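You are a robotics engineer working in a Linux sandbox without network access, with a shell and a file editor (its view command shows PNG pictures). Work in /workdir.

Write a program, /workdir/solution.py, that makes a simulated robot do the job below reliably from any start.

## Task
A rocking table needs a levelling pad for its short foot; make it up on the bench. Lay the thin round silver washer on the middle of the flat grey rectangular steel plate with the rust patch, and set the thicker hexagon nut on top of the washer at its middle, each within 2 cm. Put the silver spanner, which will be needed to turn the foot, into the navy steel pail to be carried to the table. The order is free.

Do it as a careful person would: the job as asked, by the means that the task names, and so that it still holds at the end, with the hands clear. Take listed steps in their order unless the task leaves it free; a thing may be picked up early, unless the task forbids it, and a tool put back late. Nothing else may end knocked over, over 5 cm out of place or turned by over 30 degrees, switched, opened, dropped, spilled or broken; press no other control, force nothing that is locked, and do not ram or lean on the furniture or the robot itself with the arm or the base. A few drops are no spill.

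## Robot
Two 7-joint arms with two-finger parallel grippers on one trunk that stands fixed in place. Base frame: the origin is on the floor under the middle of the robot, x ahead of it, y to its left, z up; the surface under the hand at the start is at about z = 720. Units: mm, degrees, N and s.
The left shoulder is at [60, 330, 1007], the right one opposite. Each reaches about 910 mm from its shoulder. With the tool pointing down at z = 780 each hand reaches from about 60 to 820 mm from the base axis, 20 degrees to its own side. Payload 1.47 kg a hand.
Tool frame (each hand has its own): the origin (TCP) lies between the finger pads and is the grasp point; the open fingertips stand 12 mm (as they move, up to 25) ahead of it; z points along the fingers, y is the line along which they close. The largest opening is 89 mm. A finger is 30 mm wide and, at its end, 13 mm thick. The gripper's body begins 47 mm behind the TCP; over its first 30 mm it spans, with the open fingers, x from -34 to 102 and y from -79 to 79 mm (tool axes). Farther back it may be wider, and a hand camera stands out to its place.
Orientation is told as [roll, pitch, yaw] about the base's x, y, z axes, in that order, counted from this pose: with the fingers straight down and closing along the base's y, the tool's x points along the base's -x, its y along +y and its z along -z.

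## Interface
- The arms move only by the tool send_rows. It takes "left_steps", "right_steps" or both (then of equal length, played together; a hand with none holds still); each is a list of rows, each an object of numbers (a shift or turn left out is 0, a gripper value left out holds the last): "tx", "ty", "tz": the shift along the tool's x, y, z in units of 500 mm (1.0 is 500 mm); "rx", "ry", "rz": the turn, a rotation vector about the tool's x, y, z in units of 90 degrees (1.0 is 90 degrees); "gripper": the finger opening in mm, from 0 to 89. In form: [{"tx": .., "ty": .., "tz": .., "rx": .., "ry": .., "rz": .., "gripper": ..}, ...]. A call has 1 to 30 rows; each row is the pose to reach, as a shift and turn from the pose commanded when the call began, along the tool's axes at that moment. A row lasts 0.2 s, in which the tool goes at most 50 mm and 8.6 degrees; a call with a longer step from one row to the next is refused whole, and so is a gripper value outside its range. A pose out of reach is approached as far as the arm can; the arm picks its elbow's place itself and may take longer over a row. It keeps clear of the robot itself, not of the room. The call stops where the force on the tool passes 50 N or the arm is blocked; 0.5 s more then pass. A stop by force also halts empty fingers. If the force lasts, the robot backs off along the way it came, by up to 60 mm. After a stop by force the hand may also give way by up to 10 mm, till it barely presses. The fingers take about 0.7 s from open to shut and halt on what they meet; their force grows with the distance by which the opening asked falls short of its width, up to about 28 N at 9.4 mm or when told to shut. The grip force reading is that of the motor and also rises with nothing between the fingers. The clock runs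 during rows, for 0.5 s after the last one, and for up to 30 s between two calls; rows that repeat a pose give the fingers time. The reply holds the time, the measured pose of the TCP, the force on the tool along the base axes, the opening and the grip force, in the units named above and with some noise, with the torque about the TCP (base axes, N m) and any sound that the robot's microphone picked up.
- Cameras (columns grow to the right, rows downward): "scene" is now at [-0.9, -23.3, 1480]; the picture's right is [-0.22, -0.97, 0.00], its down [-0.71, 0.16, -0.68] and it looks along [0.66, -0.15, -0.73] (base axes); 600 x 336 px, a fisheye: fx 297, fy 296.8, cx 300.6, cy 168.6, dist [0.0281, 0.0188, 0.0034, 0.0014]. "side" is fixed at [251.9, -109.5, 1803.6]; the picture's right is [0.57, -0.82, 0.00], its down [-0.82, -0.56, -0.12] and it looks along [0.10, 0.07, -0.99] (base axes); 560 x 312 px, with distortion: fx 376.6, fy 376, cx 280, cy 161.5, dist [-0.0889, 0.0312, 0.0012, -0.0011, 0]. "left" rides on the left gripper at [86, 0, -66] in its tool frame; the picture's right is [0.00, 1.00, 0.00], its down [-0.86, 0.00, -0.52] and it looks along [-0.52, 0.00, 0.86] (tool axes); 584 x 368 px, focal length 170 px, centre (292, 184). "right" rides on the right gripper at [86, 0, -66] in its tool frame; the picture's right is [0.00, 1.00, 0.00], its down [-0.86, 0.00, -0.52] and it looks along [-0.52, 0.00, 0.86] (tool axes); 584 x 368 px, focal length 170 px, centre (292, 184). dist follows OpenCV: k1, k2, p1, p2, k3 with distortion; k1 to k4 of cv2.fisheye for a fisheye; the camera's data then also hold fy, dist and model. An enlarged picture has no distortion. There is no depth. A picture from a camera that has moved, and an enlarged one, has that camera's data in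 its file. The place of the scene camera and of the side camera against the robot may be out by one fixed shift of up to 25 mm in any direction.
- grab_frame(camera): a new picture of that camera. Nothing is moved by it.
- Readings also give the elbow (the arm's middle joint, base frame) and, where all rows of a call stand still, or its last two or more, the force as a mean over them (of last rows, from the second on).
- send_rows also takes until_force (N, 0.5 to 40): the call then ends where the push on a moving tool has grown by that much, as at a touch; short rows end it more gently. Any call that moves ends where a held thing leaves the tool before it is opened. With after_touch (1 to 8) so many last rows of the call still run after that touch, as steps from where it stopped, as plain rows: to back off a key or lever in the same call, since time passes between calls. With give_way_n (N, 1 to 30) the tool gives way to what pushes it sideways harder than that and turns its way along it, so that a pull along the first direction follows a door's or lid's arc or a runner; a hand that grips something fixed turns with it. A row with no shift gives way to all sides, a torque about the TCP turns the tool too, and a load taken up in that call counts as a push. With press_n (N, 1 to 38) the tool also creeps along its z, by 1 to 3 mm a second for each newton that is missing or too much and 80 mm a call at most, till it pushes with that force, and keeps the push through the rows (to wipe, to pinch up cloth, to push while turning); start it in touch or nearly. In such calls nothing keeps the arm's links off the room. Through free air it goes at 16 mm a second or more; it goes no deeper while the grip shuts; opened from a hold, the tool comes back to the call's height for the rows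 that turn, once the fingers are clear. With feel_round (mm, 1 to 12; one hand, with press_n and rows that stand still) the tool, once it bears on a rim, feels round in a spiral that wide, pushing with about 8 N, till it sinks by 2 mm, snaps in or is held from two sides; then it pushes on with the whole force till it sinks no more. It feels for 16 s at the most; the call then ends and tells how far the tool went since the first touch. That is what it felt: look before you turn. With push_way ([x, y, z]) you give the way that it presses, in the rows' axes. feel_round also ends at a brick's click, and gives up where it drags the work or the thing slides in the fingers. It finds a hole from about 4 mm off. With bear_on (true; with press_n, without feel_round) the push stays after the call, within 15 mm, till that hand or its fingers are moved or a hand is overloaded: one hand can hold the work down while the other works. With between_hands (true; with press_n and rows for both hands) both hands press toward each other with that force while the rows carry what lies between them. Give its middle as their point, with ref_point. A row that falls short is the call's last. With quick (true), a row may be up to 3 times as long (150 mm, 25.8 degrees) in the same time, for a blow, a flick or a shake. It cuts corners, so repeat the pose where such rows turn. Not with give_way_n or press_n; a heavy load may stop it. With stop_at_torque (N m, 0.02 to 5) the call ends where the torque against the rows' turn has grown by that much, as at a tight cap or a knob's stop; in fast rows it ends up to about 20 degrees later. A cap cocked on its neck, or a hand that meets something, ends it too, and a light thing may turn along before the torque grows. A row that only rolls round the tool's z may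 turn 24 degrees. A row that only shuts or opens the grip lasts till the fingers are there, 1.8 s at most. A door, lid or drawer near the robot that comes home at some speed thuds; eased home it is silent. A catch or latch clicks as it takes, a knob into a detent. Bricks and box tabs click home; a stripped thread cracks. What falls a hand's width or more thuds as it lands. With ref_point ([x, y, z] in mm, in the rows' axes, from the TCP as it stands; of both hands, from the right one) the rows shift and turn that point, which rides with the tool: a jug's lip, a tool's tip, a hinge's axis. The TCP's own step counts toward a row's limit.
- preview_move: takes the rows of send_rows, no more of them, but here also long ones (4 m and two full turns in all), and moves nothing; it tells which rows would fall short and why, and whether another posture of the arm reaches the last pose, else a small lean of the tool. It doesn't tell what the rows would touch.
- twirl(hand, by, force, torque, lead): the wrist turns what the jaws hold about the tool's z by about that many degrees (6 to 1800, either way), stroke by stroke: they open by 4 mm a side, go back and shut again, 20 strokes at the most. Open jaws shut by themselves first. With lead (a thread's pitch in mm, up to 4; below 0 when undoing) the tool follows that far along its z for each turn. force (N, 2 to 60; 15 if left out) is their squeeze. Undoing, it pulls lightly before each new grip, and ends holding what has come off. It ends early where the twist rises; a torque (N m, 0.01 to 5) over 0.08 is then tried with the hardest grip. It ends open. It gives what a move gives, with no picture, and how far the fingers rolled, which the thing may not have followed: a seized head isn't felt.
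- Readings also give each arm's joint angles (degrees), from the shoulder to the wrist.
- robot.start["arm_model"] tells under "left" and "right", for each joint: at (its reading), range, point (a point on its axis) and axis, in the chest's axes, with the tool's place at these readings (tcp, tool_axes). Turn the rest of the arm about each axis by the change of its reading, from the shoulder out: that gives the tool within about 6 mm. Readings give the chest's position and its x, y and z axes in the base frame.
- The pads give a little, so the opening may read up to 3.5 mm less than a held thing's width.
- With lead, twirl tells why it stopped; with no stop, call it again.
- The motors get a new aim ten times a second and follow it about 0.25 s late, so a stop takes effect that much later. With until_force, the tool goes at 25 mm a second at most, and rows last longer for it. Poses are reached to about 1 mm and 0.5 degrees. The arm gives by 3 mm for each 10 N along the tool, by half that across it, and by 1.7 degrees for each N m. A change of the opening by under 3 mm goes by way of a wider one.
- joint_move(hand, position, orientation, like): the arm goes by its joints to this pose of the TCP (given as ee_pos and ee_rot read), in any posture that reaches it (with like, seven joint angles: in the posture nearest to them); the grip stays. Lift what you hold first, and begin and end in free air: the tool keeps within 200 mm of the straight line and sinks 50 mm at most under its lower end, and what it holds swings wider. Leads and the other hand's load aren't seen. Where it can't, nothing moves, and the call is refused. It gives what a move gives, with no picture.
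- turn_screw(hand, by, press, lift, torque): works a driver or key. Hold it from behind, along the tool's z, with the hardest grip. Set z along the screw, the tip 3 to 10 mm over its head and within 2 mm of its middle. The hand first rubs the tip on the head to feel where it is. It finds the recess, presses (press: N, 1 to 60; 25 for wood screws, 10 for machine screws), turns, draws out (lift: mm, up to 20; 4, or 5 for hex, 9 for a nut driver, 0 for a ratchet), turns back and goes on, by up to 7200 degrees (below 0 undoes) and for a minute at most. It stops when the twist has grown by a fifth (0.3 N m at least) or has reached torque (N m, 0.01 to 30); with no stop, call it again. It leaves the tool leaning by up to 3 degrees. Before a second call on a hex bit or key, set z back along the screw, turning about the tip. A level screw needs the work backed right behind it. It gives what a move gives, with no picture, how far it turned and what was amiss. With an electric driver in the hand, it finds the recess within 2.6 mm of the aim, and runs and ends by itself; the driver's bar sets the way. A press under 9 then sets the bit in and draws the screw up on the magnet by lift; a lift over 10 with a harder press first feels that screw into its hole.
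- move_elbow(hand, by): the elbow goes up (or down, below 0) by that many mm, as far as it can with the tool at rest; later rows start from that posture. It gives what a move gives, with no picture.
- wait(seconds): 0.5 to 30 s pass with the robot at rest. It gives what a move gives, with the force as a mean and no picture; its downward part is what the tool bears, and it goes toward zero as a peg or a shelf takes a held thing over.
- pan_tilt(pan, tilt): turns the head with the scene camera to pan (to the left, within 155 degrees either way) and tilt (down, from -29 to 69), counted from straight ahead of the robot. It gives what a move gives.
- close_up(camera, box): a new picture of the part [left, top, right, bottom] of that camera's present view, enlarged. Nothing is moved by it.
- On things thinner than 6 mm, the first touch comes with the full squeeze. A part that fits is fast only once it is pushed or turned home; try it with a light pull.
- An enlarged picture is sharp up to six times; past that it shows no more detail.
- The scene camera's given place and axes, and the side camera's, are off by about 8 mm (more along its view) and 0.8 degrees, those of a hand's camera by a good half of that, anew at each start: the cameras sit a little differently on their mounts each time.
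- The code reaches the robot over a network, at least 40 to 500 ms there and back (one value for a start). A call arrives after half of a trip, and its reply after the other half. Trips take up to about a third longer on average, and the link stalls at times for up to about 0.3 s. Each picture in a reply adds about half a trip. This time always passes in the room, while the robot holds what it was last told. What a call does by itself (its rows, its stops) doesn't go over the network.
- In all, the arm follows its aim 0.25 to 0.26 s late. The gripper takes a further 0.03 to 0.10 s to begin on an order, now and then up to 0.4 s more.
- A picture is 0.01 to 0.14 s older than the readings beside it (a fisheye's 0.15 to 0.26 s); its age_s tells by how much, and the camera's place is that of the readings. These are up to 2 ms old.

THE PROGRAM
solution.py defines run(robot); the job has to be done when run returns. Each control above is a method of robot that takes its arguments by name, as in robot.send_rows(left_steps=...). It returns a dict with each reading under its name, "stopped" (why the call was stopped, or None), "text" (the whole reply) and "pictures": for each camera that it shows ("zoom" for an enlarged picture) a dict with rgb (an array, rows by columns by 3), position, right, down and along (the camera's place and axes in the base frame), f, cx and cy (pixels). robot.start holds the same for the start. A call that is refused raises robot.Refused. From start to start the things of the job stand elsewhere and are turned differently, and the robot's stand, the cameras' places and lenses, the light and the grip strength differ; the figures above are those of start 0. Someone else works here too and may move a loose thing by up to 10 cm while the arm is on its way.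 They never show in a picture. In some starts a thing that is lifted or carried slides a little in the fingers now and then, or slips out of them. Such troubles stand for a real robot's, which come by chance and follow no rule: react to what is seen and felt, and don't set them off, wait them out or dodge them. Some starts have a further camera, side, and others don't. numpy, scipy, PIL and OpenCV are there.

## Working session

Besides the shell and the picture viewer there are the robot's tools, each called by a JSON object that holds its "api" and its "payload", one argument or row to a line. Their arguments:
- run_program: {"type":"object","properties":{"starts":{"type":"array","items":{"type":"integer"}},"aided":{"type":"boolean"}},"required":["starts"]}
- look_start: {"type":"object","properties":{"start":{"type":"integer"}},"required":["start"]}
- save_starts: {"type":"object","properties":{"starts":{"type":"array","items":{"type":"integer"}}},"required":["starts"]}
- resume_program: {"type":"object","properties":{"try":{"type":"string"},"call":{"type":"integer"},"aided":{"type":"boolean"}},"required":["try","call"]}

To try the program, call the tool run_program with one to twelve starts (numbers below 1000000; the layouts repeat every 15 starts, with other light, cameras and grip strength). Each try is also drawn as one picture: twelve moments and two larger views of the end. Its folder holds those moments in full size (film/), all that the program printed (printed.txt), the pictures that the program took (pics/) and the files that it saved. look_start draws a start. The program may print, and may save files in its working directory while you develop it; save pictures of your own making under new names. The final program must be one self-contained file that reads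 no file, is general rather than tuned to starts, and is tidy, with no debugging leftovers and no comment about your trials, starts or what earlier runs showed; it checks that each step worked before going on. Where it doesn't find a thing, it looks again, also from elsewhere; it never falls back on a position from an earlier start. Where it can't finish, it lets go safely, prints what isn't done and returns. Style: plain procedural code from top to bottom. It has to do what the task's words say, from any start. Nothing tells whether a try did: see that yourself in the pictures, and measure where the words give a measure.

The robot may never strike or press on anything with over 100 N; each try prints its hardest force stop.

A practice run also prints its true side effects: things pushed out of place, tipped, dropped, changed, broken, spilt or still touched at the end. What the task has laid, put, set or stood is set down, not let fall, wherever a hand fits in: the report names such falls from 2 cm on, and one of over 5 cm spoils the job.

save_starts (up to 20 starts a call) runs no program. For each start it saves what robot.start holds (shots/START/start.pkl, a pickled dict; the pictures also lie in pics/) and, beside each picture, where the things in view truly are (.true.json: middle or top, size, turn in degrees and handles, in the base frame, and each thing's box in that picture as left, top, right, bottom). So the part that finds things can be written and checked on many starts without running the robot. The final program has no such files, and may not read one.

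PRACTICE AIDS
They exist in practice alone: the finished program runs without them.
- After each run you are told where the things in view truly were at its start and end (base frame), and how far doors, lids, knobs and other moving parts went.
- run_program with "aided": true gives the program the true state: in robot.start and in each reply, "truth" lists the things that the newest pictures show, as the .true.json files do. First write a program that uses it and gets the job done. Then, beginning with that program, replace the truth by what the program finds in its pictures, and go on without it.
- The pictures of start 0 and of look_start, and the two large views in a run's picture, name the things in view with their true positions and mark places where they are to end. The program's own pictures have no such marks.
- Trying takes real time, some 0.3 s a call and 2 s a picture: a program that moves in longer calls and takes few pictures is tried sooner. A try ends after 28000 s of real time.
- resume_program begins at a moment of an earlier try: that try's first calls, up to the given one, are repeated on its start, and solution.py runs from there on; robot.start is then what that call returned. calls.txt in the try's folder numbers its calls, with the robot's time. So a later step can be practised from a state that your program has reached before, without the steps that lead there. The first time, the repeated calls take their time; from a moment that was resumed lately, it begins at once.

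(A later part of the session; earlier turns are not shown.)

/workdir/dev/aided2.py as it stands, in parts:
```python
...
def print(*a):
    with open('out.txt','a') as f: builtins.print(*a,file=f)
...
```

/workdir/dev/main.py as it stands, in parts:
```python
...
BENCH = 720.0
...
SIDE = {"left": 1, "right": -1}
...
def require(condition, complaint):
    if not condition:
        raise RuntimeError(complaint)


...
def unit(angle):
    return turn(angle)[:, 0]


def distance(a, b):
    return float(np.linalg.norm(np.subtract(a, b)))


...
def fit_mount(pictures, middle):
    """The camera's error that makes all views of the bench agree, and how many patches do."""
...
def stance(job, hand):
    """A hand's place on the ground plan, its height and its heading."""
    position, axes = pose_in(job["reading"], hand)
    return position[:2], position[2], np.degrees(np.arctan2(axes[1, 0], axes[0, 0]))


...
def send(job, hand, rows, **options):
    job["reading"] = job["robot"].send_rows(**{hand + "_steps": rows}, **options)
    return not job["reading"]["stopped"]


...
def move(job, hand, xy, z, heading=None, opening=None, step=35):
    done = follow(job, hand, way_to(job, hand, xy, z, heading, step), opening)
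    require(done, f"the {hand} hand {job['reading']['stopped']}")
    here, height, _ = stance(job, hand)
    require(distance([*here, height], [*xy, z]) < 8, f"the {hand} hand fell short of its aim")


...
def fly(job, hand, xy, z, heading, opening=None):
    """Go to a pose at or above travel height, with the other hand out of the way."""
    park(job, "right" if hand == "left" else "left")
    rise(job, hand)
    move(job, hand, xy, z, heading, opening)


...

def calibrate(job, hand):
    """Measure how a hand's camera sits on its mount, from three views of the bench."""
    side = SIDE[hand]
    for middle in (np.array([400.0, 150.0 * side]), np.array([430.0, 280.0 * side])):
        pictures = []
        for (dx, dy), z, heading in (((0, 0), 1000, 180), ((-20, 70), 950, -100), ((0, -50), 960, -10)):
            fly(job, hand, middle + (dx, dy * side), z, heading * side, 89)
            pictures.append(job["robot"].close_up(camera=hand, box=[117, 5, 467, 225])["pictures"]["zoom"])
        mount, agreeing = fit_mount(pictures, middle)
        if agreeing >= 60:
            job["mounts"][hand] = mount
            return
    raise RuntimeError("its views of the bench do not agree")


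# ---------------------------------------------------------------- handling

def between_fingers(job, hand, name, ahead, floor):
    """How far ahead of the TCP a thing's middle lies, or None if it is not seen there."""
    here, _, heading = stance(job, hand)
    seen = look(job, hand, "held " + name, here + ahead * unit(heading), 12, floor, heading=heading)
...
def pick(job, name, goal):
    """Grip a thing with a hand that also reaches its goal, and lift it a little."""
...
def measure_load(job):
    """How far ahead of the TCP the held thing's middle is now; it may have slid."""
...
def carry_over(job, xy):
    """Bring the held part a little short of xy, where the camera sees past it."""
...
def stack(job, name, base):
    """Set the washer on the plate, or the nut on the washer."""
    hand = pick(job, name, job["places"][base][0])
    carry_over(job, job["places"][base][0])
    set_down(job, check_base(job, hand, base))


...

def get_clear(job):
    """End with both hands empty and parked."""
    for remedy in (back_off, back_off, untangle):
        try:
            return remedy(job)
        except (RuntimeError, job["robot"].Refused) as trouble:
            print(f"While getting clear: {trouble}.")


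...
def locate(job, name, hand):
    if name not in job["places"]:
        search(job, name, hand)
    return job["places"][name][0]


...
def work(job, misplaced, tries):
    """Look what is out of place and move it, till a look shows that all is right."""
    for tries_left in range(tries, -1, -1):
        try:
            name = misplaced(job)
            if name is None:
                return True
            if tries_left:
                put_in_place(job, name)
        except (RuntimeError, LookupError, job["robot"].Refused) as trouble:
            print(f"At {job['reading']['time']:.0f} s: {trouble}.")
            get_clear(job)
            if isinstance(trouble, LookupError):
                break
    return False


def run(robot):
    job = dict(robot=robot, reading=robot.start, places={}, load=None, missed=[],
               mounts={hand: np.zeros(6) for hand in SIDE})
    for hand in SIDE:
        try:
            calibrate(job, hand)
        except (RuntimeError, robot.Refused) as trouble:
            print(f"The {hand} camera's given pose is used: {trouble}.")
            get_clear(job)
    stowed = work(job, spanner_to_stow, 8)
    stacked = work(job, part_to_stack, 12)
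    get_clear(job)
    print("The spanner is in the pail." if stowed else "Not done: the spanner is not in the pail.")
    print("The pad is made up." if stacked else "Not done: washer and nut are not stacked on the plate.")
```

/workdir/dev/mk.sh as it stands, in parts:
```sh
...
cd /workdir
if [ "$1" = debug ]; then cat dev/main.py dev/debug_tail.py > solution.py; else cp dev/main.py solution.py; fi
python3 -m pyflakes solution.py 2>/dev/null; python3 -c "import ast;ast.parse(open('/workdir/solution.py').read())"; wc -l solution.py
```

```bash
cd /workdir && python3 - <<'EOF'
s=open('dev/main.py').read()
def rep(a,b,n=1):
    global s
    assert s.count(a)==n,(a,s.count(a))
    s=s.replace(a,b)
def between(a,b,new):
    global s
    i=s.index(a);j=s.index(b,i) if b else len(s)
    s=s[:i]+new+s[j:]
between('def calibrate(','# ---------------------------------------------------------------- handling','''def measure_mount(job, hand, middle):
    """How a hand's camera sits on its mount, from three views of the bench about a middle."""
    side, pictures = SIDE[hand], []
    for (dx, dy), z, heading in (((0, 0), 1000, 180), ((-20, 70), 950, -100), ((0, -50), 960, -10)):
        fly(job, hand, middle + (dx, dy * side), z, heading * side, 89)
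        pictures.append(job["robot"].close_up(camera=hand, box=[117, 5, 467, 225])["pictures"]["zoom"])
    mount, agreeing = fit_mount(pictures, middle)
    require(agreeing >= 60, f"the {hand} camera's views of the bench do not agree")
    return mount


''')
between('def run(robot)',None,'''def calibrate(job, hand):
    for x, y in ((400.0, 150.0), (430.0, 200.0), (450.0, 100.0)):
        try:
            job["mounts"][hand] = measure_mount(job, hand, np.array([x, y * SIDE[hand]]))
            return
        except (RuntimeError, job["robot"].Refused) as trouble:
            get_clear(job, trouble)


def run(robot):
    job = dict(robot=robot, reading=robot.start, places={}, load=None, missed=[],
               mounts={hand: np.zeros(6) for hand in SIDE})
    calibrate(job, "left")
    calibrate(job, "right")
    stowed = work(job, spanner_to_stow, 8)
    stacked = work(job, part_to_stack, 12)
    get_clear(job)
    print("The spanner is in the pail." if stowed else "Not done: the spanner is not in the pail.")
    print("The pad is made up." if stacked else "Not done: washer and nut are not stacked on the plate.")
''')
rep('''            print(f"At {job['reading']['time']:.0f} s: {trouble}.")
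            get_clear(job)
''','''            get_clear(job, trouble)
''')
rep('''def get_clear(job):
    """End with both hands empty and parked."""
''','''def get_clear(job, reason=None):
    """End with both hands empty and parked."""
    if reason:
        print(f"At {job['reading']['time']:.0f} s: {reason}.")
''')
open('dev/main.py','w').write(s)
EOF
cat > dev/scen_pad.py <<'EOF'


_LAY = [(351,204),(399,180),(401,227),(370,352),(435,169),(412,233),(356,198),(334,109),(397,240),(376,130),(425,214),(264,133),(348,286),(326,254),(324,125)]
def _drop(job, name, xy, above, heading=None):
    for _ in range(3):
        try:
            hand = pick(job, name, xy)
            carry_over(job, xy)
            h = stance(job, hand)[2]
            spot = xy - measure_load(job) * unit(h)
            move(job, hand, spot, BENCH + job["load"]["hang"] + above, h, step=15)
            send(job, hand, [{"gripper": 45}] * 3)
            get_clear(job); return
        except RuntimeError as e:
            get_clear(job, f"setup {e}")
def _edge(job, out):
    xy, a = job["places"]["plate"]
    n = unit(a + 90); n = n if n @ [-1, 0.5] > 0 else -n
    return xy + (35 + out) * n
def run(robot):
    job = dict(robot=robot, reading=robot.start, places={}, load=None, missed=[], mounts={hand: np.zeros(6) for hand in SIDE})
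    calibrate(job, "left"); calibrate(job, "right")
    locate(job, "pail", "right")
    for n in ("plate", "washer", "nut"): locate(job, n, "left")
    P = {k: v[0] for k, v in job["places"].items()}
    k = int(np.argmin([distance(P["washer"], l) for l in _LAY]))
    if k in (6, 7): stack(job, "washer", "plate"); P["washer"] = P["plate"]
    name, xy, above = {
        0: ("washer", _edge(job, 5), 9), 1: ("washer", _edge(job, -2), 9), 2: ("washer", _edge(job, 9), 9),
        3: ("nut", P["plate"], 8), 4: ("washer", P["nut"] + (16, 16), 12), 5: ("nut", _edge(job, 30), 200),
        6: ("nut", P["plate"] + (9, 0), 11), 7: ("nut", P["plate"] + (0, 14), 45), 8: ("washer", _edge(job, -8), 200),
        9: ("nut", _edge(job, 3), 9), 10: ("nut", _edge(job, 10), 9), 11: ("washer", _edge(job, 13), 9),
        12: ("nut", _edge(job, 2), 200), 13: ("nut", P["washer"] + (6, 0), 8), 14: ("washer", P["nut"] + (3, 0), 14)}[k]
    _drop(job, name, xy, above)
    job["missed"].clear()
    print("scenario", k, name, "set up at", round(job["reading"]["time"]))
    print("stacked", work(job, part_to_stack, 12))
    get_clear(job)
EOF
cat dev/main.py dev/scen_pad.py dev/debug_tail.py > solution.py
```

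```text
(no output)
```

{"api": "run_program", "payload": {
  "starts": [0,1,2,3,4,5,6,7,9,12,13,14],
  "aided": true
}}

```text
start 0: the program ran to its end; ended at 174 s after 109 calls; force stops 0; side effects: none; picture: runs/015_start0/film.png
truly, at the start (base frame, mm): washer middle [351.0, 204.0, 721.0], turned 10.0 degrees; steel hanger plate middle [388.0, 15.0, 722.0], turned -35.0 degrees; nut middle [278.0, 15.0, 724.0], turned 176.0 degrees; spanner middle [302.0, -127.0, 724.0], turned 8.0 degrees; navy steel pail middle [620.0, -181.0, 795.0], turned -7.0 degrees
truly, at the end (base frame, mm): washer middle [387.0, 14.0, 726.0], turned 12.0 degrees; steel hanger plate middle [389.0, 14.0, 722.0], turned -35.0 degrees; nut middle [387.0, 12.0, 732.0], turned 176.0 degrees; spanner middle [302.0, -127.0, 724.0], turned 8.0 degrees; navy steel pail middle [620.0, -181.0, 795.0], turned -7.0 degrees
scenario 0 washer set up at 103
At 129 s: the washer slipped out.
The washer is 1 mm off the plate's middle, the nut 2 mm off the washer's.
stacked True

start 1: the program ran to its end; ended at 206 s after 141 calls; force stops 0; side effects: none; picture: runs/015_start1/film.png
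truly, at the start (base frame, mm): washer middle [399.0, 180.0, 721.0], turned -7.0 degrees; steel hanger plate middle [475.0, 127.0, 722.0], turned -118.0 degrees; nut middle [339.0, -17.0, 724.0], turned 22.0 degrees; spanner middle [385.0, -204.0, 724.0], turned -79.0 degrees; navy steel pail middle [659.0, -185.0, 795.0], turned -72.0 degrees
truly, at the end (base frame, mm): washer middle [474.0, 127.0, 726.0], turned -6.0 degrees; steel hanger plate middle [475.0, 127.0, 722.0], turned -118.0 degrees; nut middle [474.0, 127.0, 732.0], turned 23.0 degrees; spanner middle [385.0, -204.0, 724.0], turned -79.0 degrees; navy steel pail middle [659.0, -185.0, 795.0], turned -72.0 degrees
scenario 1 washer set up at 142
The washer is 0 mm off the plate's middle, the nut 1 mm off the washer's.
stacked True

start 2: the program ran to its end; ended at 192 s after 112 calls; force stops 0; side effects: none; picture: runs/015_start2/film.png
truly, at the start (base frame, mm): washer middle [401.0, 227.0, 721.0], turned 73.0 degrees; steel hanger plate middle [479.0, 123.0, 722.0], turned 176.0 degrees; nut middle [368.0, 63.0, 724.0], turned 15.0 degrees; spanner middle [328.0, -261.0, 724.0], turned -11.0 degrees; navy steel pail middle [433.0, -81.0, 795.0], turned -165.0 degrees; chrome heat shield middle [625.0, 235.0, 728.0], turned -76.0 degrees
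truly, at the end (base frame, mm): washer middle [480.0, 119.0, 726.0], turned 108.0 degrees; steel hanger plate middle [479.0, 123.0, 722.0], turned 176.0 degrees; nut middle [481.0, 120.0, 732.0], turned 16.0 degrees; spanner middle [328.0, -261.0, 724.0], turned -11.0 degrees; navy steel pail middle [433.0, -81.0, 795.0], turned -165.0 degrees; chrome heat shield middle [625.0, 235.0, 728.0], turned -76.0 degrees
scenario 2 washer set up at 109
The washer is 3 mm off the plate's middle, the nut 1 mm off the washer's.
stacked True

start 3: the program ran to its end; ended at 212 s after 127 calls; force stops 0; side effects: none; picture: runs/015_start3/film.png
truly, at the start (base frame, mm): washer middle [370.0, 352.0, 721.0], turned -54.0 degrees; steel hanger plate middle [437.0, 166.0, 722.0], turned -70.0 degrees; nut middle [322.0, 180.0, 724.0], turned -14.0 degrees; spanner middle [268.0, -28.0, 724.0], turned 137.0 degrees; navy steel pail middle [467.0, -165.0, 795.0], turned 2.0 degrees; chrome heat shield middle [625.0, 285.0, 728.0], turned -76.0 degrees
truly, at the end (base frame, mm): washer middle [436.0, 164.0, 726.0], turned -53.0 degrees; steel hanger plate middle [437.0, 166.0, 722.0], turned -70.0 degrees; nut middle [436.0, 164.0, 732.0], turned -14.0 degrees; spanner middle [268.0, -28.0, 724.0], turned 137.0 degrees; navy steel pail middle [467.0, -165.0, 795.0], turned 2.0 degrees; chrome heat shield middle [625.0, 285.0, 728.0], turned -76.0 degrees
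scenario 3 nut set up at 110
The washer is 2 mm off the plate's middle, the nut 1 mm off the washer's.
stacked True

start 4: the program ran to its end; ended at 212 s after 113 calls; force stops 0; side effects: none; picture: runs/015_start4/film.png
truly, at the start (base frame, mm): washer middle [435.0, 169.0, 721.0], turned 175.0 degrees; steel hanger plate middle [539.0, 84.0, 722.0], turned 21.0 degrees; nut middle [336.0, 71.0, 724.0], turned 77.0 degrees; spanner middle [384.0, -310.0, 724.0], turned -99.0 degrees; navy steel pail middle [545.0, -163.0, 795.0], turned 80.0 degrees
truly, at the end (base frame, mm): washer middle [540.0, 85.0, 726.0], turned 175.0 degrees; steel hanger plate middle [539.0, 84.0, 722.0], turned 21.0 degrees; nut middle [541.0, 85.0, 732.0], turned 77.0 degrees; spanner middle [384.0, -310.0, 724.0], turned -99.0 degrees; navy steel pail middle [545.0, -163.0, 795.0], turned 80.0 degrees
scenario 4 washer set up at 128
The washer is 2 mm off the plate's middle, the nut 1 mm off the washer's.
stacked True

start 5: the program ran to its end; ended at 499 s after 324 calls; force stops 0; side effects: clamp nut tipped; clamp nut was dropped, not set down; picture: runs/015_start5/film.png
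truly, at the start (base frame, mm): washer middle [412.0, 233.0, 721.0], turned 16.0 degrees; steel hanger plate middle [466.0, 84.0, 722.0], turned -19.0 degrees; nut middle [306.0, 116.0, 724.0], turned -172.0 degrees; spanner middle [355.0, -145.0, 724.0], turned -56.0 degrees; navy steel pail middle [602.0, -156.0, 795.0], turned -20.0 degrees
truly, at the end (base frame, mm): washer middle [466.0, 84.0, 726.0], turned 27.0 degrees; steel hanger plate middle [466.0, 84.0, 722.0], turned -19.0 degrees; nut middle [492.0, 146.0, 728.0], turned 128.0 degrees; spanner middle [355.0, -145.0, 724.0], turned -56.0 degrees; navy steel pail middle [602.0, -156.0, 795.0], turned -20.0 degrees
scenario 5 nut set up at 107
At 492 s: the nut is nowhere to be seen.
stacked False

start 6: the program ran to its end; ended at 185 s after 115 calls; force stops 0; side effects: none; picture: runs/015_start6/film.png
truly, at the start (base frame, mm): washer middle [356.0, 198.0, 721.0], turned 72.0 degrees; steel hanger plate middle [410.0, 126.0, 722.0], turned 6.0 degrees; nut middle [306.0, 32.0, 724.0], turned 53.0 degrees; spanner middle [305.0, -196.0, 724.0], turned 178.0 degrees; navy steel pail middle [602.0, -133.0, 795.0], turned -145.0 degrees
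truly, at the end (base frame, mm): washer middle [411.0, 127.0, 726.0], turned 91.0 degrees; steel hanger plate middle [410.0, 126.0, 722.0], turned 6.0 degrees; nut middle [409.0, 126.0, 732.0], turned 56.0 degrees; spanner middle [305.0, -196.0, 724.0], turned 178.0 degrees; navy steel pail middle [602.0, -133.0, 795.0], turned -145.0 degrees; chrome heat shield middle [625.0, 285.0, 728.0], turned -76.0 degrees
scenario 6 nut set up at 148
The washer is 1 mm off the plate's middle, the nut 2 mm off the washer's.
stacked True

start 7: the program ran to its end; ended at 206 s after 117 calls; force stops 0; side effects: none; picture: runs/015_start7/film.png
truly, at the start (base frame, mm): washer middle [334.0, 109.0, 721.0], turned 126.0 degrees; steel hanger plate middle [389.0, -17.0, 722.0], turned -97.0 degrees; nut middle [233.0, 56.0, 724.0], turned 122.0 degrees; spanner middle [298.0, -208.0, 724.0], turned 57.0 degrees; navy steel pail middle [616.0, -76.0, 795.0], turned 87.0 degrees; exhaust paint lid middle [625.0, 105.0, 722.0], turned -90.0 degrees; chrome heat shield middle [625.0, 235.0, 728.0], turned -76.0 degrees
truly, at the end (base frame, mm): washer middle [389.0, -17.0, 726.0], turned 126.0 degrees; steel hanger plate middle [389.0, -17.0, 722.0], turned -97.0 degrees; nut middle [387.0, -17.0, 732.0], turned 121.0 degrees; spanner middle [298.0, -208.0, 724.0], turned 57.0 degrees; navy steel pail middle [616.0, -76.0, 795.0], turned 87.0 degrees; chrome heat shield middle [625.0, 235.0, 728.0], turned -76.0 degrees
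scenario 7 nut set up at 167
The washer is 0 mm off the plate's middle, the nut 1 mm off the washer's.
stacked True

start 9: the program ran to its end; ended at 391 s after 297 calls; force stops 0; side effects: none; picture: runs/015_start9/film.png
truly, at the start (base frame, mm): washer middle [376.0, 130.0, 721.0], turned -64.0 degrees; steel hanger plate middle [530.0, 105.0, 722.0], turned -115.0 degrees; nut middle [345.0, 59.0, 724.0], turned 111.0 degrees; spanner middle [418.0, -26.0, 724.0], turned 169.0 degrees; navy steel pail middle [694.0, -97.0, 795.0], turned -91.0 degrees; chrome heat shield middle [675.0, 235.0, 728.0], turned -76.0 degrees
truly, at the end (base frame, mm): washer middle [531.0, 105.0, 726.0], turned -64.0 degrees; steel hanger plate middle [530.0, 105.0, 722.0], turned -115.0 degrees; nut middle [530.0, 106.0, 732.0], turned 120.0 degrees; spanner middle [418.0, -26.0, 724.0], turned 169.0 degrees; navy steel pail middle [694.0, -97.0, 795.0], turned -91.0 degrees
scenario 9 nut set up at 126
At 183 s: the nut does not stay between the fingers.
At 214 s: the nut does not stay between the fingers.
At 245 s: the nut does not stay between the fingers.
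At 283 s: the nut does not stay between the fingers.
At 325 s: the fingers did not get hold of the nut.
The washer is 1 mm off the plate's middle, the nut 2 mm off the washer's.
stacked True

start 12: the program ran to its end; ended at 490 s after 329 calls; force stops 0; side effects: clamp nut tipped; clamp nut on the floor; clamp nut was dropped, not set down; picture: runs/015_start12/film.png
truly, at the start (base frame, mm): washer middle [348.0, 286.0, 721.0], turned 132.0 degrees; steel hanger plate middle [479.0, 117.0, 722.0], turned -179.0 degrees; nut middle [285.0, 132.0, 724.0], turned -87.0 degrees; spanner middle [298.0, -204.0, 724.0], turned 70.0 degrees; navy steel pail middle [511.0, -173.0, 795.0], turned -155.0 degrees
truly, at the end (base frame, mm): washer middle [477.0, 117.0, 726.0], turned 131.0 degrees; steel hanger plate middle [479.0, 117.0, 722.0], turned -179.0 degrees; nut middle [963.0, 781.0, 4.0], turned -109.0 degrees; spanner middle [298.0, -204.0, 724.0], turned 70.0 degrees; navy steel pail middle [511.0, -173.0, 795.0], turned -155.0 degrees; chrome heat shield middle [625.0, 235.0, 728.0], turned -76.0 degrees
scenario 12 nut set up at 105
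At 483 s: the nut is nowhere to be seen.
stacked False

start 13: the program ran to its end; ended at 345 s after 294 calls; force stops 0; side effects: none; picture: runs/015_start13/film.png
truly, at the start (base frame, mm): washer middle [326.0, 254.0, 721.0], turned -126.0 degrees; steel hanger plate middle [415.0, 203.0, 722.0], turned 101.0 degrees; nut middle [263.0, 72.0, 724.0], turned 10.0 degrees; spanner middle [325.0, -40.0, 724.0], turned 108.0 degrees; navy steel pail middle [623.0, -205.0, 795.0], turned -7.0 degrees
truly, at the end (base frame, mm): washer middle [326.0, 254.0, 721.0], turned -126.0 degrees; steel hanger plate middle [415.0, 203.0, 722.0], turned 101.0 degrees; nut middle [335.0, 253.0, 727.0], turned 9.0 degrees; spanner middle [325.0, -40.0, 724.0], turned 108.0 degrees; navy steel pail middle [623.0, -205.0, 795.0], turned -7.0 degrees; chrome heat shield middle [625.0, 235.0, 728.0], turned -76.0 degrees
scenario 13 nut set up at 112
At 340 s: the washer is nowhere to be seen.
stacked False

start 14: the program ran to its end; ended at 253 s after 168 calls; force stops 0; side effects: none; picture: runs/015_start14/film.png
truly, at the start (base frame, mm): washer middle [324.0, 125.0, 721.0], turned -83.0 degrees; steel hanger plate middle [468.0, 63.0, 722.0], turned 85.0 degrees; nut middle [271.0, 47.0, 724.0], turned -64.0 degrees; spanner middle [291.0, -168.0, 724.0], turned 137.0 degrees; navy steel pail middle [521.0, -148.0, 795.0], turned -43.0 degrees
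truly, at the end (base frame, mm): washer middle [467.0, 63.0, 726.0], turned -85.0 degrees; steel hanger plate middle [468.0, 63.0, 722.0], turned 85.0 degrees; nut middle [469.0, 63.0, 732.0], turned -34.0 degrees; spanner middle [291.0, -168.0, 724.0], turned 137.0 degrees; navy steel pail middle [521.0, -148.0, 795.0], turned -43.0 degrees; chrome heat shield middle [625.0, 235.0, 728.0], turned -76.0 degrees
scenario 14 washer set up at 102
At 134 s: the washer does not stay between the fingers.
The washer is 1 mm off the plate's middle, the nut 2 mm off the washer's.
stacked True
```

```bash
cd /workdir && python3 dev/tr.py runs/015_start9 150 185 | cut -c1-170 | grep -v "fly<\|rise<"; python3 dev/tr.py runs/015_start0 118 131 | cut -c1-170
```

```text
110 151.0 l [531 105 750] [  0   0 150] w 24.0 f 9.5 F [ 0 -1  0] feel_down<set_down<stack stopped in row 9 (left hand): the force on the tool changed by as much
111 152.4 l [531 105 750] [  0   0 150] w 35.3 f 0.0 F [0 0 0] set_down<stack<put_in_place 
112 154.0 l [530 107 776] [  0   0 150] w 35.3 f 0.1 F [0 0 0] move<let_go<set_down 
115 157.3 pic 138 look<track<seen_from_above  [plate 0.94 @[530.2 105.4] 65 true [530. 105. 722.] -115]
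116 157.3 pic 139 look<part_to_stack<work  [nut hole 0.38 @[530.6 106.7] 0 true [496. 126. 727.] 117]
117 157.3 pic 140 look<part_to_stack<work  [washer 0.94 @[530.8 105.9] 0 true [531. 105. 726.] -64]
119 159.4 pic 142 look<track<seen_from_above  [nut 0.59 @[494.  127.2] 1 true [496. 126. 727.] 117]
120 159.4 pic 143 find<pick<stack 
121 159.4 pic 144 look<likely_places<find  [nut 0.59 @[493.9 127.3] 2 true [496. 126. 727.] 117]
122 159.4 pic 145 look<likely_places<find  [nut 0.26 @[528.9 106. ] -13 true [496. 126. 727.] 117]
123 159.4 pic 146 look<likely_places<find  [nut 0.27 @[529.  106.7] 28 true [496. 126. 727.] 117]
125 162.2 pic 148 look<track<seen_from_above  [nut 0.63 @[494.  127.4] 1 true [496. 126. 727.] 117]
126 164.3 l [484 124 795] [   0    0 -178] w 29.2 f 0.0 F [ 1  0 -1] move<go_low<reach_round 
127 164.3 pic 150 look<track<reach_round  [nut 0.35 @[491.3 127.1] -3 true [496. 126. 727.] 117]
130 168.2 pic 154 look<track<seen_from_above  [nut 0.61 @[493.9 127.2] 2 true [496. 126. 727.] 117]
131 170.4 l [486 128 793] [   0    0 -178] w 29.0 f 0.1 F [0 0 0] move<go_low<reach_round 
132 170.4 pic 156 look<track<reach_round  [nut 0.35 @[491.2 127.2] -4 true [496. 126. 727.] 117]
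135 174.6 pic 159 look<track<seen_from_above  [nut 0.62 @[494.1 127.3] 1 true [496. 126. 727.] 117]
136 176.9 l [486 126 793] [   0    0 -179] w 29.2 f 0.1 F [-1  0 -1] move<go_low<reach_round 
137 176.9 pic 162 look<track<reach_round  [nut 0.35 @[491.1 127.3] -4 true [496. 126. 727.] 117]
140 180.8 pic 165 look<track<seen_from_above  [nut 0.62 @[493.8 127.1] 1 true [496. 126. 727.] 117]
141 183.0 l [489 134 796] [  0   0 121] w 29.1 f 0.1 F [-1  0  0] move<go_low<reach_round 
142 183.0 pic 167 look<track<reach_round  [nut 0.35 @[494.3 128.4] 1 true [496. 126. 727.] 117]
72 120.2 l [362 -23 750] [ 0  0 60] w 23.1 f 7.2 F [0 1 6] stack<put_in_place<work 
73 122.6 l [362 -23 799] [ 0  0 60] w 23.1 f 7.2 F [0 0 0] move<pick<stack 
74 123.9 l [395  29 799] [ 0  0 60] w 23.1 f 6.8 F [0 0 0] move<go_low<carry_over 
75 123.9 pic 094 look<track<check_base  [plate 0.72 @[388.2  14.1] 145 true [389.  14. 722.] -35]
76 123.9 pic 095 look<between_fingers<measure_load  [held washer 0.28 @[398.2  34.4] -120 true [398.  34. 774.] 9]
77 126.2 l [386   7 768] [ 0  0 60] w 23.1 f 6.9 F [0 0 1] move<set_down<stack 
78 129.2 l [385   8 753] [ 0  0 60] w 19.7 f 0.1 F [1 0 2] feel_down<set_down<stack stopped in row 11 (left hand): the force on the tool changed by as muc
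79 130.6 l [384   8 752] [ 0  0 60] w 30.8 f 0.1 F [0 0 0] put_back<back_off<get_clear 
```

```bash
cd /workdir; ls; ls dev; cat dev/mk.sh; wc -l dev/main.py; sed -n 1,450p dev/main.py
```

```text
dev
pics
runs
shots
solution.py
start0
view
aided1.py
aided2.py
cal.py
debug_tail.py
ev.py
ev2.py
main.py
main_v1.py
mat.py
mk.sh
mont.py
mounts.json
q1.py
q2.py
q3.py
q4.py
q5.py
q6.py
scen_pad.py
tr.py
trace.py
u.py
vis.py
#!/bin/sh
cd /workdir
if [ "$1" = debug ]; then cat dev/main.py dev/debug_tail.py > solution.py; else cp dev/main.py solution.py; fi
python3 -m pyflakes solution.py 2>/dev/null; python3 -c "import ast;ast.parse(open('/workdir/solution.py').read())"; wc -l solution.py
872 dev/main.py
"""Put the spanner into the pail, and stack washer and nut on the middle of the plate.

Units are mm, degrees and N in the base frame. The fingers always point straight
down; a hand's heading is the direction of its tool x axis, where its camera sits.
A step that does not work raises RuntimeError and is tried again from a fresh look.
"""
import cv2
import numpy as np
from scipy.optimize import least_squares
from scipy.spatial.transform import Rotation

BENCH = 720.0
TRAVEL = 935.0          # the fingers clear the pail's rim at this height
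HIGH = 1015.0           # here even a dangling spanner clears it
HOVER = 50.0            # a small part is looked at and carried this far above its floor
SIDE = {"left": 1, "right": -1}
SHOULDER = {"left": np.array([60.0, 330.0]), "right": np.array([60.0, -330.0])}
PARKING = {"left": np.array([320.0, 380.0]), "right": np.array([320.0, -380.0])}
PLAIN_POSTURE = [0, -20, 0, 110, 0, 90, 0]
REACH = (215.0, 690.0)  # distance from the shoulder at which a hand works on the bench
WORK_AREA = np.array([[130.0, -600.0], [820.0, 500.0]])
PLATE_THICKNESS, WASHER_THICKNESS, PAIL_FLOOR = 5.0, 2.5, 4.0

# Ground plans, as a rectangle's half length and half width and a rounding about it.
PLAN = {"washer": (0, 0, 12), "nut": (0, 0, 9.5), "plate": (49, 24, 11),
        "spanner": (73, 0, 15), "pail": (0, 0, 100)}

# The hand's body, knuckles and camera seen from above, in the tool frame.
HAND_PLAN = np.array([(x, y) for x in (-36, 0, 36) for y in (-50, -25, 0, 25, 50)]
                     + [(x, y) for x in (75, 110) for y in (-16, 16)] + [(0, -67), (0, 67)])

# opening: on the approach; closing: the openings asked for, one after the other;
# held: widths that mean a good grip; press: how far the tool goes on from the touch;
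# every: the step between headings that suit the thing;
# ahead: where the thing's middle may lie along the tool's x, the best place first.
# The thin washer needs a light grip. The spanner is held off its middle, so that the
# camera too fits into the pail, and on the ring's side, where its shaft does not taper.
GRIP = {
    "washer": dict(opening=36, closing=(32, 28, 24, 20), held=(21.8, 26), press=1.0,
                   every=10, ahead=(0, 4, -4, 7, -7)),
    "nut": dict(opening=29, closing=(24, 20, 16, 12, 7), held=(13.5, 20), press=-2.0,
                every=60, ahead=(0, 4, -4, 8, -8)),
    "spanner": dict(opening=28, closing=(22, 18, 14, 10, 6, 0), held=(9, 19), press=0.5,
                    every=360, ahead=(30,)),
}


# ---------------------------------------------------------------- plane geometry

def require(condition, complaint):
    if not condition:
        raise RuntimeError(complaint)


def wrap(angle):
    return (angle + 180) % 360 - 180


def turn(angle):
    c, s = np.cos(np.radians(angle)), np.sin(np.radians(angle))
    return np.array([[c, -s], [s, c]])


def unit(angle):
    return turn(angle)[:, 0]


def distance(a, b):
    return float(np.linalg.norm(np.subtract(a, b)))


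def arc(x, y, radius, first=0, last=360, corners=73):
    angles = np.radians(np.linspace(first, last, corners))
    return np.column_stack([x + radius * np.cos(angles), y + radius * np.sin(angles)])


def outline(spacing, *lines):
    """Rows of x, y and line direction, evenly spaced along the given polylines."""
    rows = []
    for line in map(np.array, lines):
        way = np.r_[0, np.cumsum(np.linalg.norm(np.diff(line, axis=0), axis=1))]
        marks = np.linspace(0, way[-1], int(way[-1] / spacing) + 2)
        points = np.column_stack([np.interp(marks, way, column) for column in line.T])
        dx, dy = np.diff(points, axis=0).T
        rows.append(np.column_stack([(points[1:] + points[:-1]) / 2,
                                     np.degrees(np.arctan2(dy, dx))]))
    return np.vstack(rows)


# ---------------------------------------------------------------- what things look like

WASHER_RIM = outline(0.6, arc(0, 0, 12))
WASHER_HOLE = outline(0.6, arc(0, 0, 6.5))
NUT_HEXAGON = outline(0.6, arc(0, 0, 9.35, corners=7))
NUT_HOLE = outline(0.6, arc(0, 0, 4.3))
PLATE_EDGE = outline(1.2, np.vstack([arc(49, 24, 11, 0, 90), arc(-49, 24, 11, 90, 180),
                                     arc(-49, -24, 11, 180, 270), arc(49, -24, 11, 270, 360),
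                                     [(60, 24)]]), arc(48, 0, 4.3), arc(-48, 0, 4.3))
SPANNER_SHAFT = outline(1.2, [(-66, -6), (0, -6.2), (40, -8), (62, -11)],
                        [(-66, 6), (-30, 5), (40, 5.4), (60, 7.5)])
SPANNER_HEAD = outline(1.2, [(62, -11), (66, -13.3), (72, -14.8), (78, -13.8), (83, -10.5),
                             (86.5, -4.5), (72.5, -7.2), (68.5, -3), (67.5, 1), (69, 5.8),
                             (82.5, 9.8), (79, 13.2), (73, 14.5), (67, 13), (60, 7.5)])
SPANNER_RING = outline(1.2, arc(-77.3, 0.5, 10.3, 35, 325), arc(-77.3, 0.5, 7))
PAIL_RIM = outline(1.4, arc(0, 0, 92.1), arc(0, 0, 99.6))

# Between the fingers the camera sees the nut's near side too, and only part of the spanner.
NUT_FOOT = outline(0.6, [(4.7, -8.1), (11.3, -8.1), (16, 0), (11.3, 8.1), (4.7, 8.1)])
SHAFT_IN_VIEW = SPANNER_SHAFT[SPANNER_SHAFT[:, 0] > -10]
HEAD_IN_VIEW = SPANNER_HEAD[SPANNER_HEAD[:, 0] < 76]

# parts: outlines that must all show; top: their height above the thing's floor;
# grain: mm a pixel for the rough search; lies: mirrorings and turns tried besides;
# sure and weak: the least score for a thing at a new place and at an expected one.
SHAPE = {
    "washer": dict(parts=[WASHER_RIM, WASHER_HOLE], top=2.5, grain=0.7, sure=0.7, weak=0.45),
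    "nut": dict(parts=[NUT_HEXAGON, NUT_HOLE], top=7.5, grain=0.6, angles=range(0, 60, 15),
                sure=0.6, weak=0.42),
    "plate": dict(parts=[PLATE_EDGE], top=5, grain=1.6, angles=range(0, 180, 4),
                  sure=0.6, weak=0.42),
    "spanner": dict(parts=[SPANNER_SHAFT, np.vstack([SPANNER_HEAD, SPANNER_RING])], top=5,
                    grain=1.6, angles=range(0, 180, 3), sure=0.6, weak=0.4,
                    lies=[(1, 0), (-1, 0), (1, 180), (-1, 180)]),
    "pail": dict(parts=[PAIL_RIM], top=148, grain=1.8, sure=0.5, weak=0.27),
    "washer rim": dict(parts=[WASHER_RIM], top=2.5, grain=0.6, weak=0.45),
    "nut hole": dict(parts=[NUT_HOLE], top=7.5, grain=0.5, weak=0.6),
    "held washer": dict(parts=[WASHER_RIM, WASHER_HOLE], top=2.5, grain=0.7, weak=0.4),
    "held nut": dict(parts=[np.vstack([NUT_HEXAGON, NUT_HOLE, NUT_FOOT])], top=7.5, grain=0.6,
                     angles=[-6, 0, 6], weak=0.25),
    "held spanner": dict(parts=[SHAFT_IN_VIEW, HEAD_IN_VIEW], top=5, grain=1.0,
                         angles=range(-6, 7, 2), lies=[(1, 0), (-1, 0)], weak=0.45),
}


# ---------------------------------------------------------------- pictures

def corrected(picture, mount):
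    """A picture with its camera's pose, put right by the mount's shift and turn."""
    frame = np.column_stack([picture["right"], picture["down"], picture["along"]])
    return dict(rgb=np.asarray(picture["rgb"]), f=picture["f"],
                middle=np.array([picture["cx"], picture["cy"]]),
                eye=picture["position"] + frame @ mount[:3],
                frame=frame @ Rotation.from_rotvec(mount[3:], degrees=True).as_matrix())


def to_pixel(view, xy, z):
    local = (np.insert(np.asarray(xy, float), 2, z, axis=-1) - view["eye"]) @ view["frame"]
    return view["middle"] + view["f"] * local[..., :2] / np.maximum(local[..., 2:], 1e-3)


def to_plane(view, pixels, z):
    rays = np.insert((pixels - view["middle"]) / view["f"], 2, 1, axis=-1) @ view["frame"].T
    return view["eye"][:2] + rays[..., :2] * (z - view["eye"][2]) / np.minimum(rays[..., 2:], -1e-3)


def top_view(view, low, high, z, grain):
    """The level plane at height z as seen from above, in log shades, and what of it is in view."""
    grid = np.dstack(np.meshgrid(*[np.arange(a, b + grain, grain) for a, b in zip(low, high)]))
    pixels = (to_pixel(view, grid, z) - 0.5).astype(np.float32)
    seen = ((pixels >= 0) & (pixels <= np.array(view["rgb"].shape[1::-1]) - 1)).all(axis=2)
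    rgb = cv2.remap(view["rgb"], pixels, None, cv2.INTER_LINEAR, borderMode=cv2.BORDER_REPLICATE)
    return np.log(rgb.astype(np.float32) + 12), seen


def edge_field(view, low, high, z, grain):
    """Edge directions as doubled angles, since bare metal may show brighter or darker."""
    shade, seen = top_view(view, low, high, z, grain)
    shade = cv2.GaussianBlur(shade, (0, 0), 1.0)
    gx = cv2.Sobel(shade, cv2.CV_32F, 1, 0, scale=1 / 8)
    gy = cv2.Sobel(shade, cv2.CV_32F, 0, 1, scale=1 / 8)
    weight = seen / ((gx * gx + gy * gy).mean(axis=2) + 0.002)
    return np.dstack([(gy * gy - gx * gx).mean(axis=2) * weight,
                      (-2 * gx * gy).mean(axis=2) * weight]).astype(np.float32)


def turned(part, angle):
    """An outline's points after a turn, and its directions as doubled angles."""
    twice = np.radians(2 * (part[:, 2] + angle))
    return part[:, :2] @ turn(angle).T, np.column_stack([np.cos(twice), np.sin(twice)])


def extent(name):
    return max(np.hypot(part[:, 0], part[:, 1]).max() for part in SHAPE[name]["parts"])


def joint_score(scores):
    return (np.mean(scores, axis=0) + np.min(scores, axis=0)) / 2


def rough_matches(view, name, low, high, z, heading=0):
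    """The three likeliest places of a shape in an area, as score, place and angle."""
    shape = SHAPE[name]
    grain, angles = shape["grain"], heading + np.array(shape.get("angles", [0]))
    half = int(extent(name) / grain) + 2
    field = edge_field(view, low - half * grain, high + half * grain, z, grain)
    maps = []
    for angle in angles:
        scores = []
        for part in shape["parts"]:
            points, ways = turned(part, angle)
            cols, rows = np.round(points / grain).astype(int).T + half
            stencil = np.zeros((2 * half + 1, 2 * half + 1, 2), np.float32)
            np.add.at(stencil, (rows, cols), ways / len(ways))
            scores.append(cv2.matchTemplate(field, stencil, cv2.TM_CCORR))
        maps.append(joint_score(scores))
    best, which = np.max(maps, axis=0), np.argmax(maps, axis=0)
    matches = []
    for _ in range(3):
        _, score, _, (col, row) = cv2.minMaxLoc(best)
        matches.append((score, low + grain * np.array([col, row]), angles[which[row, col]]))
        cv2.circle(best, (col, row), half // 2, -1, -1)
    return matches


def fine_match(view, name, xy, angle, z):
    """Score, place and angle of the best fit near a rough match."""
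    shape, size = SHAPE[name], extent(name)
    grain = 0.38 * shape["grain"]
    low = xy - size - 12
    field = edge_field(view, low, xy + size + 12, z, grain)
    shifts = np.mgrid[-2:3, -2:3].reshape(2, -1).T
    twists = np.arange(-2, 3) if "angles" in shape else np.zeros(1)
    fits = []
    for face, about in shape.get("lies", [(1, 0)]):
        fit = (0, xy, angle + about)
        for step in grain * np.array([2.5, 1.5, 1.0, 0.5]):
            places, trials = fit[1] + step * shifts, []
            for trial in fit[2] + twists * np.degrees(step / size):
                scores = []
                for part in shape["parts"]:
                    points, ways = turned(part * [1, face, face], trial)
                    cells = ((places[:, None] + points - low) / grain).astype(np.float32)
                    edges = cv2.remap(field, cells, None, cv2.INTER_LINEAR)
                    scores.append((edges * ways).sum(axis=2).mean(axis=1))
                score = joint_score(scores)
                trials.append((score.max(), places[score.argmax()], trial))
            fit = max(trials, key=lambda found: found[0])
        fits.append(fit)
    return max(fits, key=lambda found: found[0])


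def best_match(view, name, xy, radius, z, heading=0):
    rough = rough_matches(view, name, xy - radius, xy + radius, z, heading)
    return max((fine_match(view, name, place, angle, z) for score, place, angle in rough
                if score >= min(rough[0][0], 0.8 * rough[0][0])), key=lambda found: found[0])


def texture_pairs(views, low, high, slack):
    """Pixels at which two views show the same patch of the bench top."""
    maps = []
    for view in views:
        shade, seen = top_view(view, low, high, BENCH, 1.0)
        grey = shade.mean(axis=2)
        detail = cv2.GaussianBlur(grey, (0, 0), 1) - cv2.GaussianBlur(grey, (0, 0), 6)
        maps.append((np.clip(detail, -0.12, 0.12), seen))
    (first, first_seen), (second, second_seen) = maps
    half, border, pairs = 20, 20 + slack, []
    for row in range(border, first.shape[0] - border, half):
        for col in range(border, first.shape[1] - border, half):
            patch = np.s_[row - half:row + half + 1, col - half:col + half + 1]
            if not (first_seen[patch].all() and second_seen[patch].all()):
                continue
            window = second[row - border:row + border + 1, col - border:col + border + 1]
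            score = cv2.matchTemplate(window, first[patch], cv2.TM_CCOEFF_NORMED)
            _, best, _, (x, y) = cv2.minMaxLoc(score)
            if best > 0.6 and 0 < x < 2 * slack and 0 < y < 2 * slack:
                before, after = score[[y, y - 1], [x - 1, x]], score[[y, y + 1], [x + 1, x]]
                peak = (before - after) / (2 * (before + after - 2 * best) - 1e-9) + [x, y] - slack
                pairs.append([(col, row), peak + (col, row)])
    places = low + np.reshape(pairs, (-1, 2, 2))
    return to_pixel(views[0], places[:, 0], BENCH), to_pixel(views[1], places[:, 1], BENCH)


def mount_misfit(mount, pictures, pairs):
    views = [corrected(picture, mount) for picture in pictures]
    gaps = [(to_plane(views[a], in_a, BENCH) - to_plane(views[b], in_b, BENCH)).ravel()
            for (a, b), (in_a, in_b) in pairs.items()]
    return np.concatenate(gaps + [mount / [10, 10, 10, 1, 1, 1]])


def fit_mount(pictures, middle):
    """The camera's error that makes all views of the bench agree, and how many patches do."""
    mount = np.zeros(6)
    for slack in (40, 6):
        views = [corrected(picture, mount) for picture in pictures]
        pairs = {(a, b): texture_pairs([views[a], views[b]], middle - 180 - slack,
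                                       middle + 180 + slack, slack)
                 for b in range(len(views)) for a in range(b)}
        for scale in (4, 1, 0.4):
            mount = least_squares(mount_misfit, mount, args=(pictures, pairs),
                                  loss="cauchy", f_scale=scale).x
    gaps = np.linalg.norm(mount_misfit(mount, pictures, pairs)[:-6].reshape(-1, 2), axis=1)
    return mount, int((gaps < 1).sum())


# ---------------------------------------------------------------- moving

def pose_in(reading, hand):
    turned_by = Rotation.from_euler("xyz", reading[hand + "_ee_rot"], degrees=True).as_matrix()
    return np.array(reading[hand + "_ee_pos"], float), turned_by @ np.diag([-1.0, 1.0, -1.0])


def stance(job, hand):
    """A hand's place on the ground plan, its height and its heading."""
    position, axes = pose_in(job["reading"], hand)
    return position[:2], position[2], np.degrees(np.arctan2(axes[1, 0], axes[0, 0]))


def outward(hand, xy):
    dx, dy = xy - SHOULDER[hand]
    return np.degrees(np.arctan2(dy, dx))


def way_to(job, hand, xy, z, heading, step):
    """Poses along a straight line; the wrist turns the way that keeps off its end stop."""
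    here, height, facing = stance(job, hand)
    xy = np.asarray(xy, float)
    wrist = outward(hand, here) + SIDE[hand] * job["reading"][hand + "_joint angles"][6]
    first = np.array([*here, height, wrist + wrap(facing - wrist)])
    last = np.array([*xy, z, first[3]])
    if heading is not None:
        last[3] += wrap(heading - facing)
        if abs(last[3] - outward(hand, xy)) > 185:
            last[3] = outward(hand, xy) + wrap(heading - outward(hand, xy))
    count = max(1, distance(first[:3], last[:3]) / step, abs(last[3] - first[3]) / 7.5)
    return np.linspace(first, last, int(np.ceil(count)) + 1)[1:]


def send(job, hand, rows, **options):
    job["reading"] = job["robot"].send_rows(**{hand + "_steps": rows}, **options)
    return not job["reading"]["stopped"]


def follow(job, hand, poses, opening=None, **options):
    """Go through the poses; False if the arm was stopped on the way."""
    for first in range(0, len(poses), 22):
        position, axes = pose_in(job["reading"], hand)
        rows = []
        for x, y, z, heading in poses[first:first + 22]:
            c, s = unit(heading)
            wanted = np.array([[c, s, 0], [s, -c, 0], [0, 0, -1]])
            shift = axes.T @ ([x, y, z] - position) / 500
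            twist = Rotation.from_matrix(axes.T @ wanted).as_rotvec(degrees=True) / 90
            rows.append(dict(zip(("tx", "ty", "tz", "rx", "ry", "rz"), map(float, [*shift, *twist]))))
            if opening is not None:
                rows[-1]["gripper"] = opening
        if not send(job, hand, rows, **options):
            return False
    return True


def move(job, hand, xy, z, heading=None, opening=None, step=35):
    done = follow(job, hand, way_to(job, hand, xy, z, heading, step), opening)
    require(done, f"the {hand} hand {job['reading']['stopped']}")
    here, height, _ = stance(job, hand)
    require(distance([*here, height], [*xy, z]) < 8, f"the {hand} hand fell short of its aim")


def rise(job, hand, z=TRAVEL):
    here, height, _ = stance(job, hand)
    if height < z - 5:
        move(job, hand, here, z, step=20)


def park(job, hand):
    if distance(stance(job, hand)[0], PARKING[hand]) > 10:
        rise(job, hand)
        move(job, hand, PARKING[hand], HIGH, outward(hand, PARKING[hand]))


def fly(job, hand, xy, z, heading, opening=None):
    """Go to a pose at or above travel height, with the other hand out of the way."""
    park(job, "right" if hand == "left" else "left")
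    rise(job, hand)
    move(job, hand, xy, z, heading, opening)


def feel_down(job, hand, xy, z, force=3.0):
    """Sink till a touch, slowly near the expected height z; gives how far above z it ended."""
    free = True
    if stance(job, hand)[1] > z + 13:
        free = follow(job, hand, way_to(job, hand, xy, z + 10, None, 8), until_force=force + 1)
    if free:
        follow(job, hand, way_to(job, hand, xy, z - 7, None, 1.8), until_force=force)
    return stance(job, hand)[1] - z


def tip_ahead(opening):
    """How far the fingertips stand ahead of the TCP; they swing on links 50 mm long."""
    return np.sqrt(50 ** 2 - (opening / 2 - 10.5) ** 2) - 24.6


def holds(job, hand, name):
    least, most = GRIP[name]["held"]
    return least < job["reading"][hand + "_width"] < most and job["reading"][hand + "_finger_force"] > 3


def let_go(job, hand):
    opening = min(89.0, job["reading"][hand + "_width"] + 11)
    send(job, hand, [{"gripper": opening}] * 3)
    job["load"] = None
    here, height, _ = stance(job, hand)
    move(job, hand, here, height + 25, step=8)


# ---------------------------------------------------------------- room to work in

def gap(job, name, points):
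    """Distance of points from a thing's ground plan, below zero inside it."""
    if name not in job["places"]:
        return np.full(np.shape(points)[:-1], np.inf)
    xy, angle = job["places"][name]
    beyond = np.abs((points - xy) @ turn(angle)) - PLAN[name][:2]
    return (np.linalg.norm(np.maximum(beyond, 0), axis=-1)
            + np.minimum(beyond.max(axis=-1), 0) - PLAN[name][2])


def pail_gap(job, xy, heading):
    return gap(job, "pail", xy + HAND_PLAN @ turn(heading).T).min()


def supports(job, name, xy):
    """What a thing at this place rests on, apart from the bench, with the thicknesses."""
    below = {"washer": {"plate": PLATE_THICKNESS}, "spanner": {"pail": PAIL_FLOOR},
             "nut": {"plate": PLATE_THICKNESS, "washer": WASHER_THICKNESS}}.get(name, {})
    return {other: thickness for other, thickness in below.items() if gap(job, other, xy) < 0}


def floor_under(job, name, xy):
    return BENCH + sum(supports(job, name, xy).values())


def hand_for(*places):
    """The hand that best reaches all these places."""
    strain = {}
    for hand in SIDE:
        spans = [distance(xy, SHOULDER[hand]) for xy in places]
        strain[hand] = max(spans) + 20 * (max(0, REACH[0] - min(spans)) + max(0, max(spans) - REACH[1]))
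    return min(strain, key=strain.get)


def pose_cost(job, hand, xy, heading):
    """How badly a low pose suits the wrist, the arm's reach and the pail's nearness."""
    twist = abs(wrap(heading - outward(hand, xy)))
    span = distance(xy, SHOULDER[hand])
    return (0.2 * twist + 30 * max(0, twist - 150) + 5 * max(0, REACH[0] - span, span - REACH[1])
            + 0.5 * max(0, 35 - pail_gap(job, xy, heading)) ** 2)


def plan_grip(job, hand, name):
```

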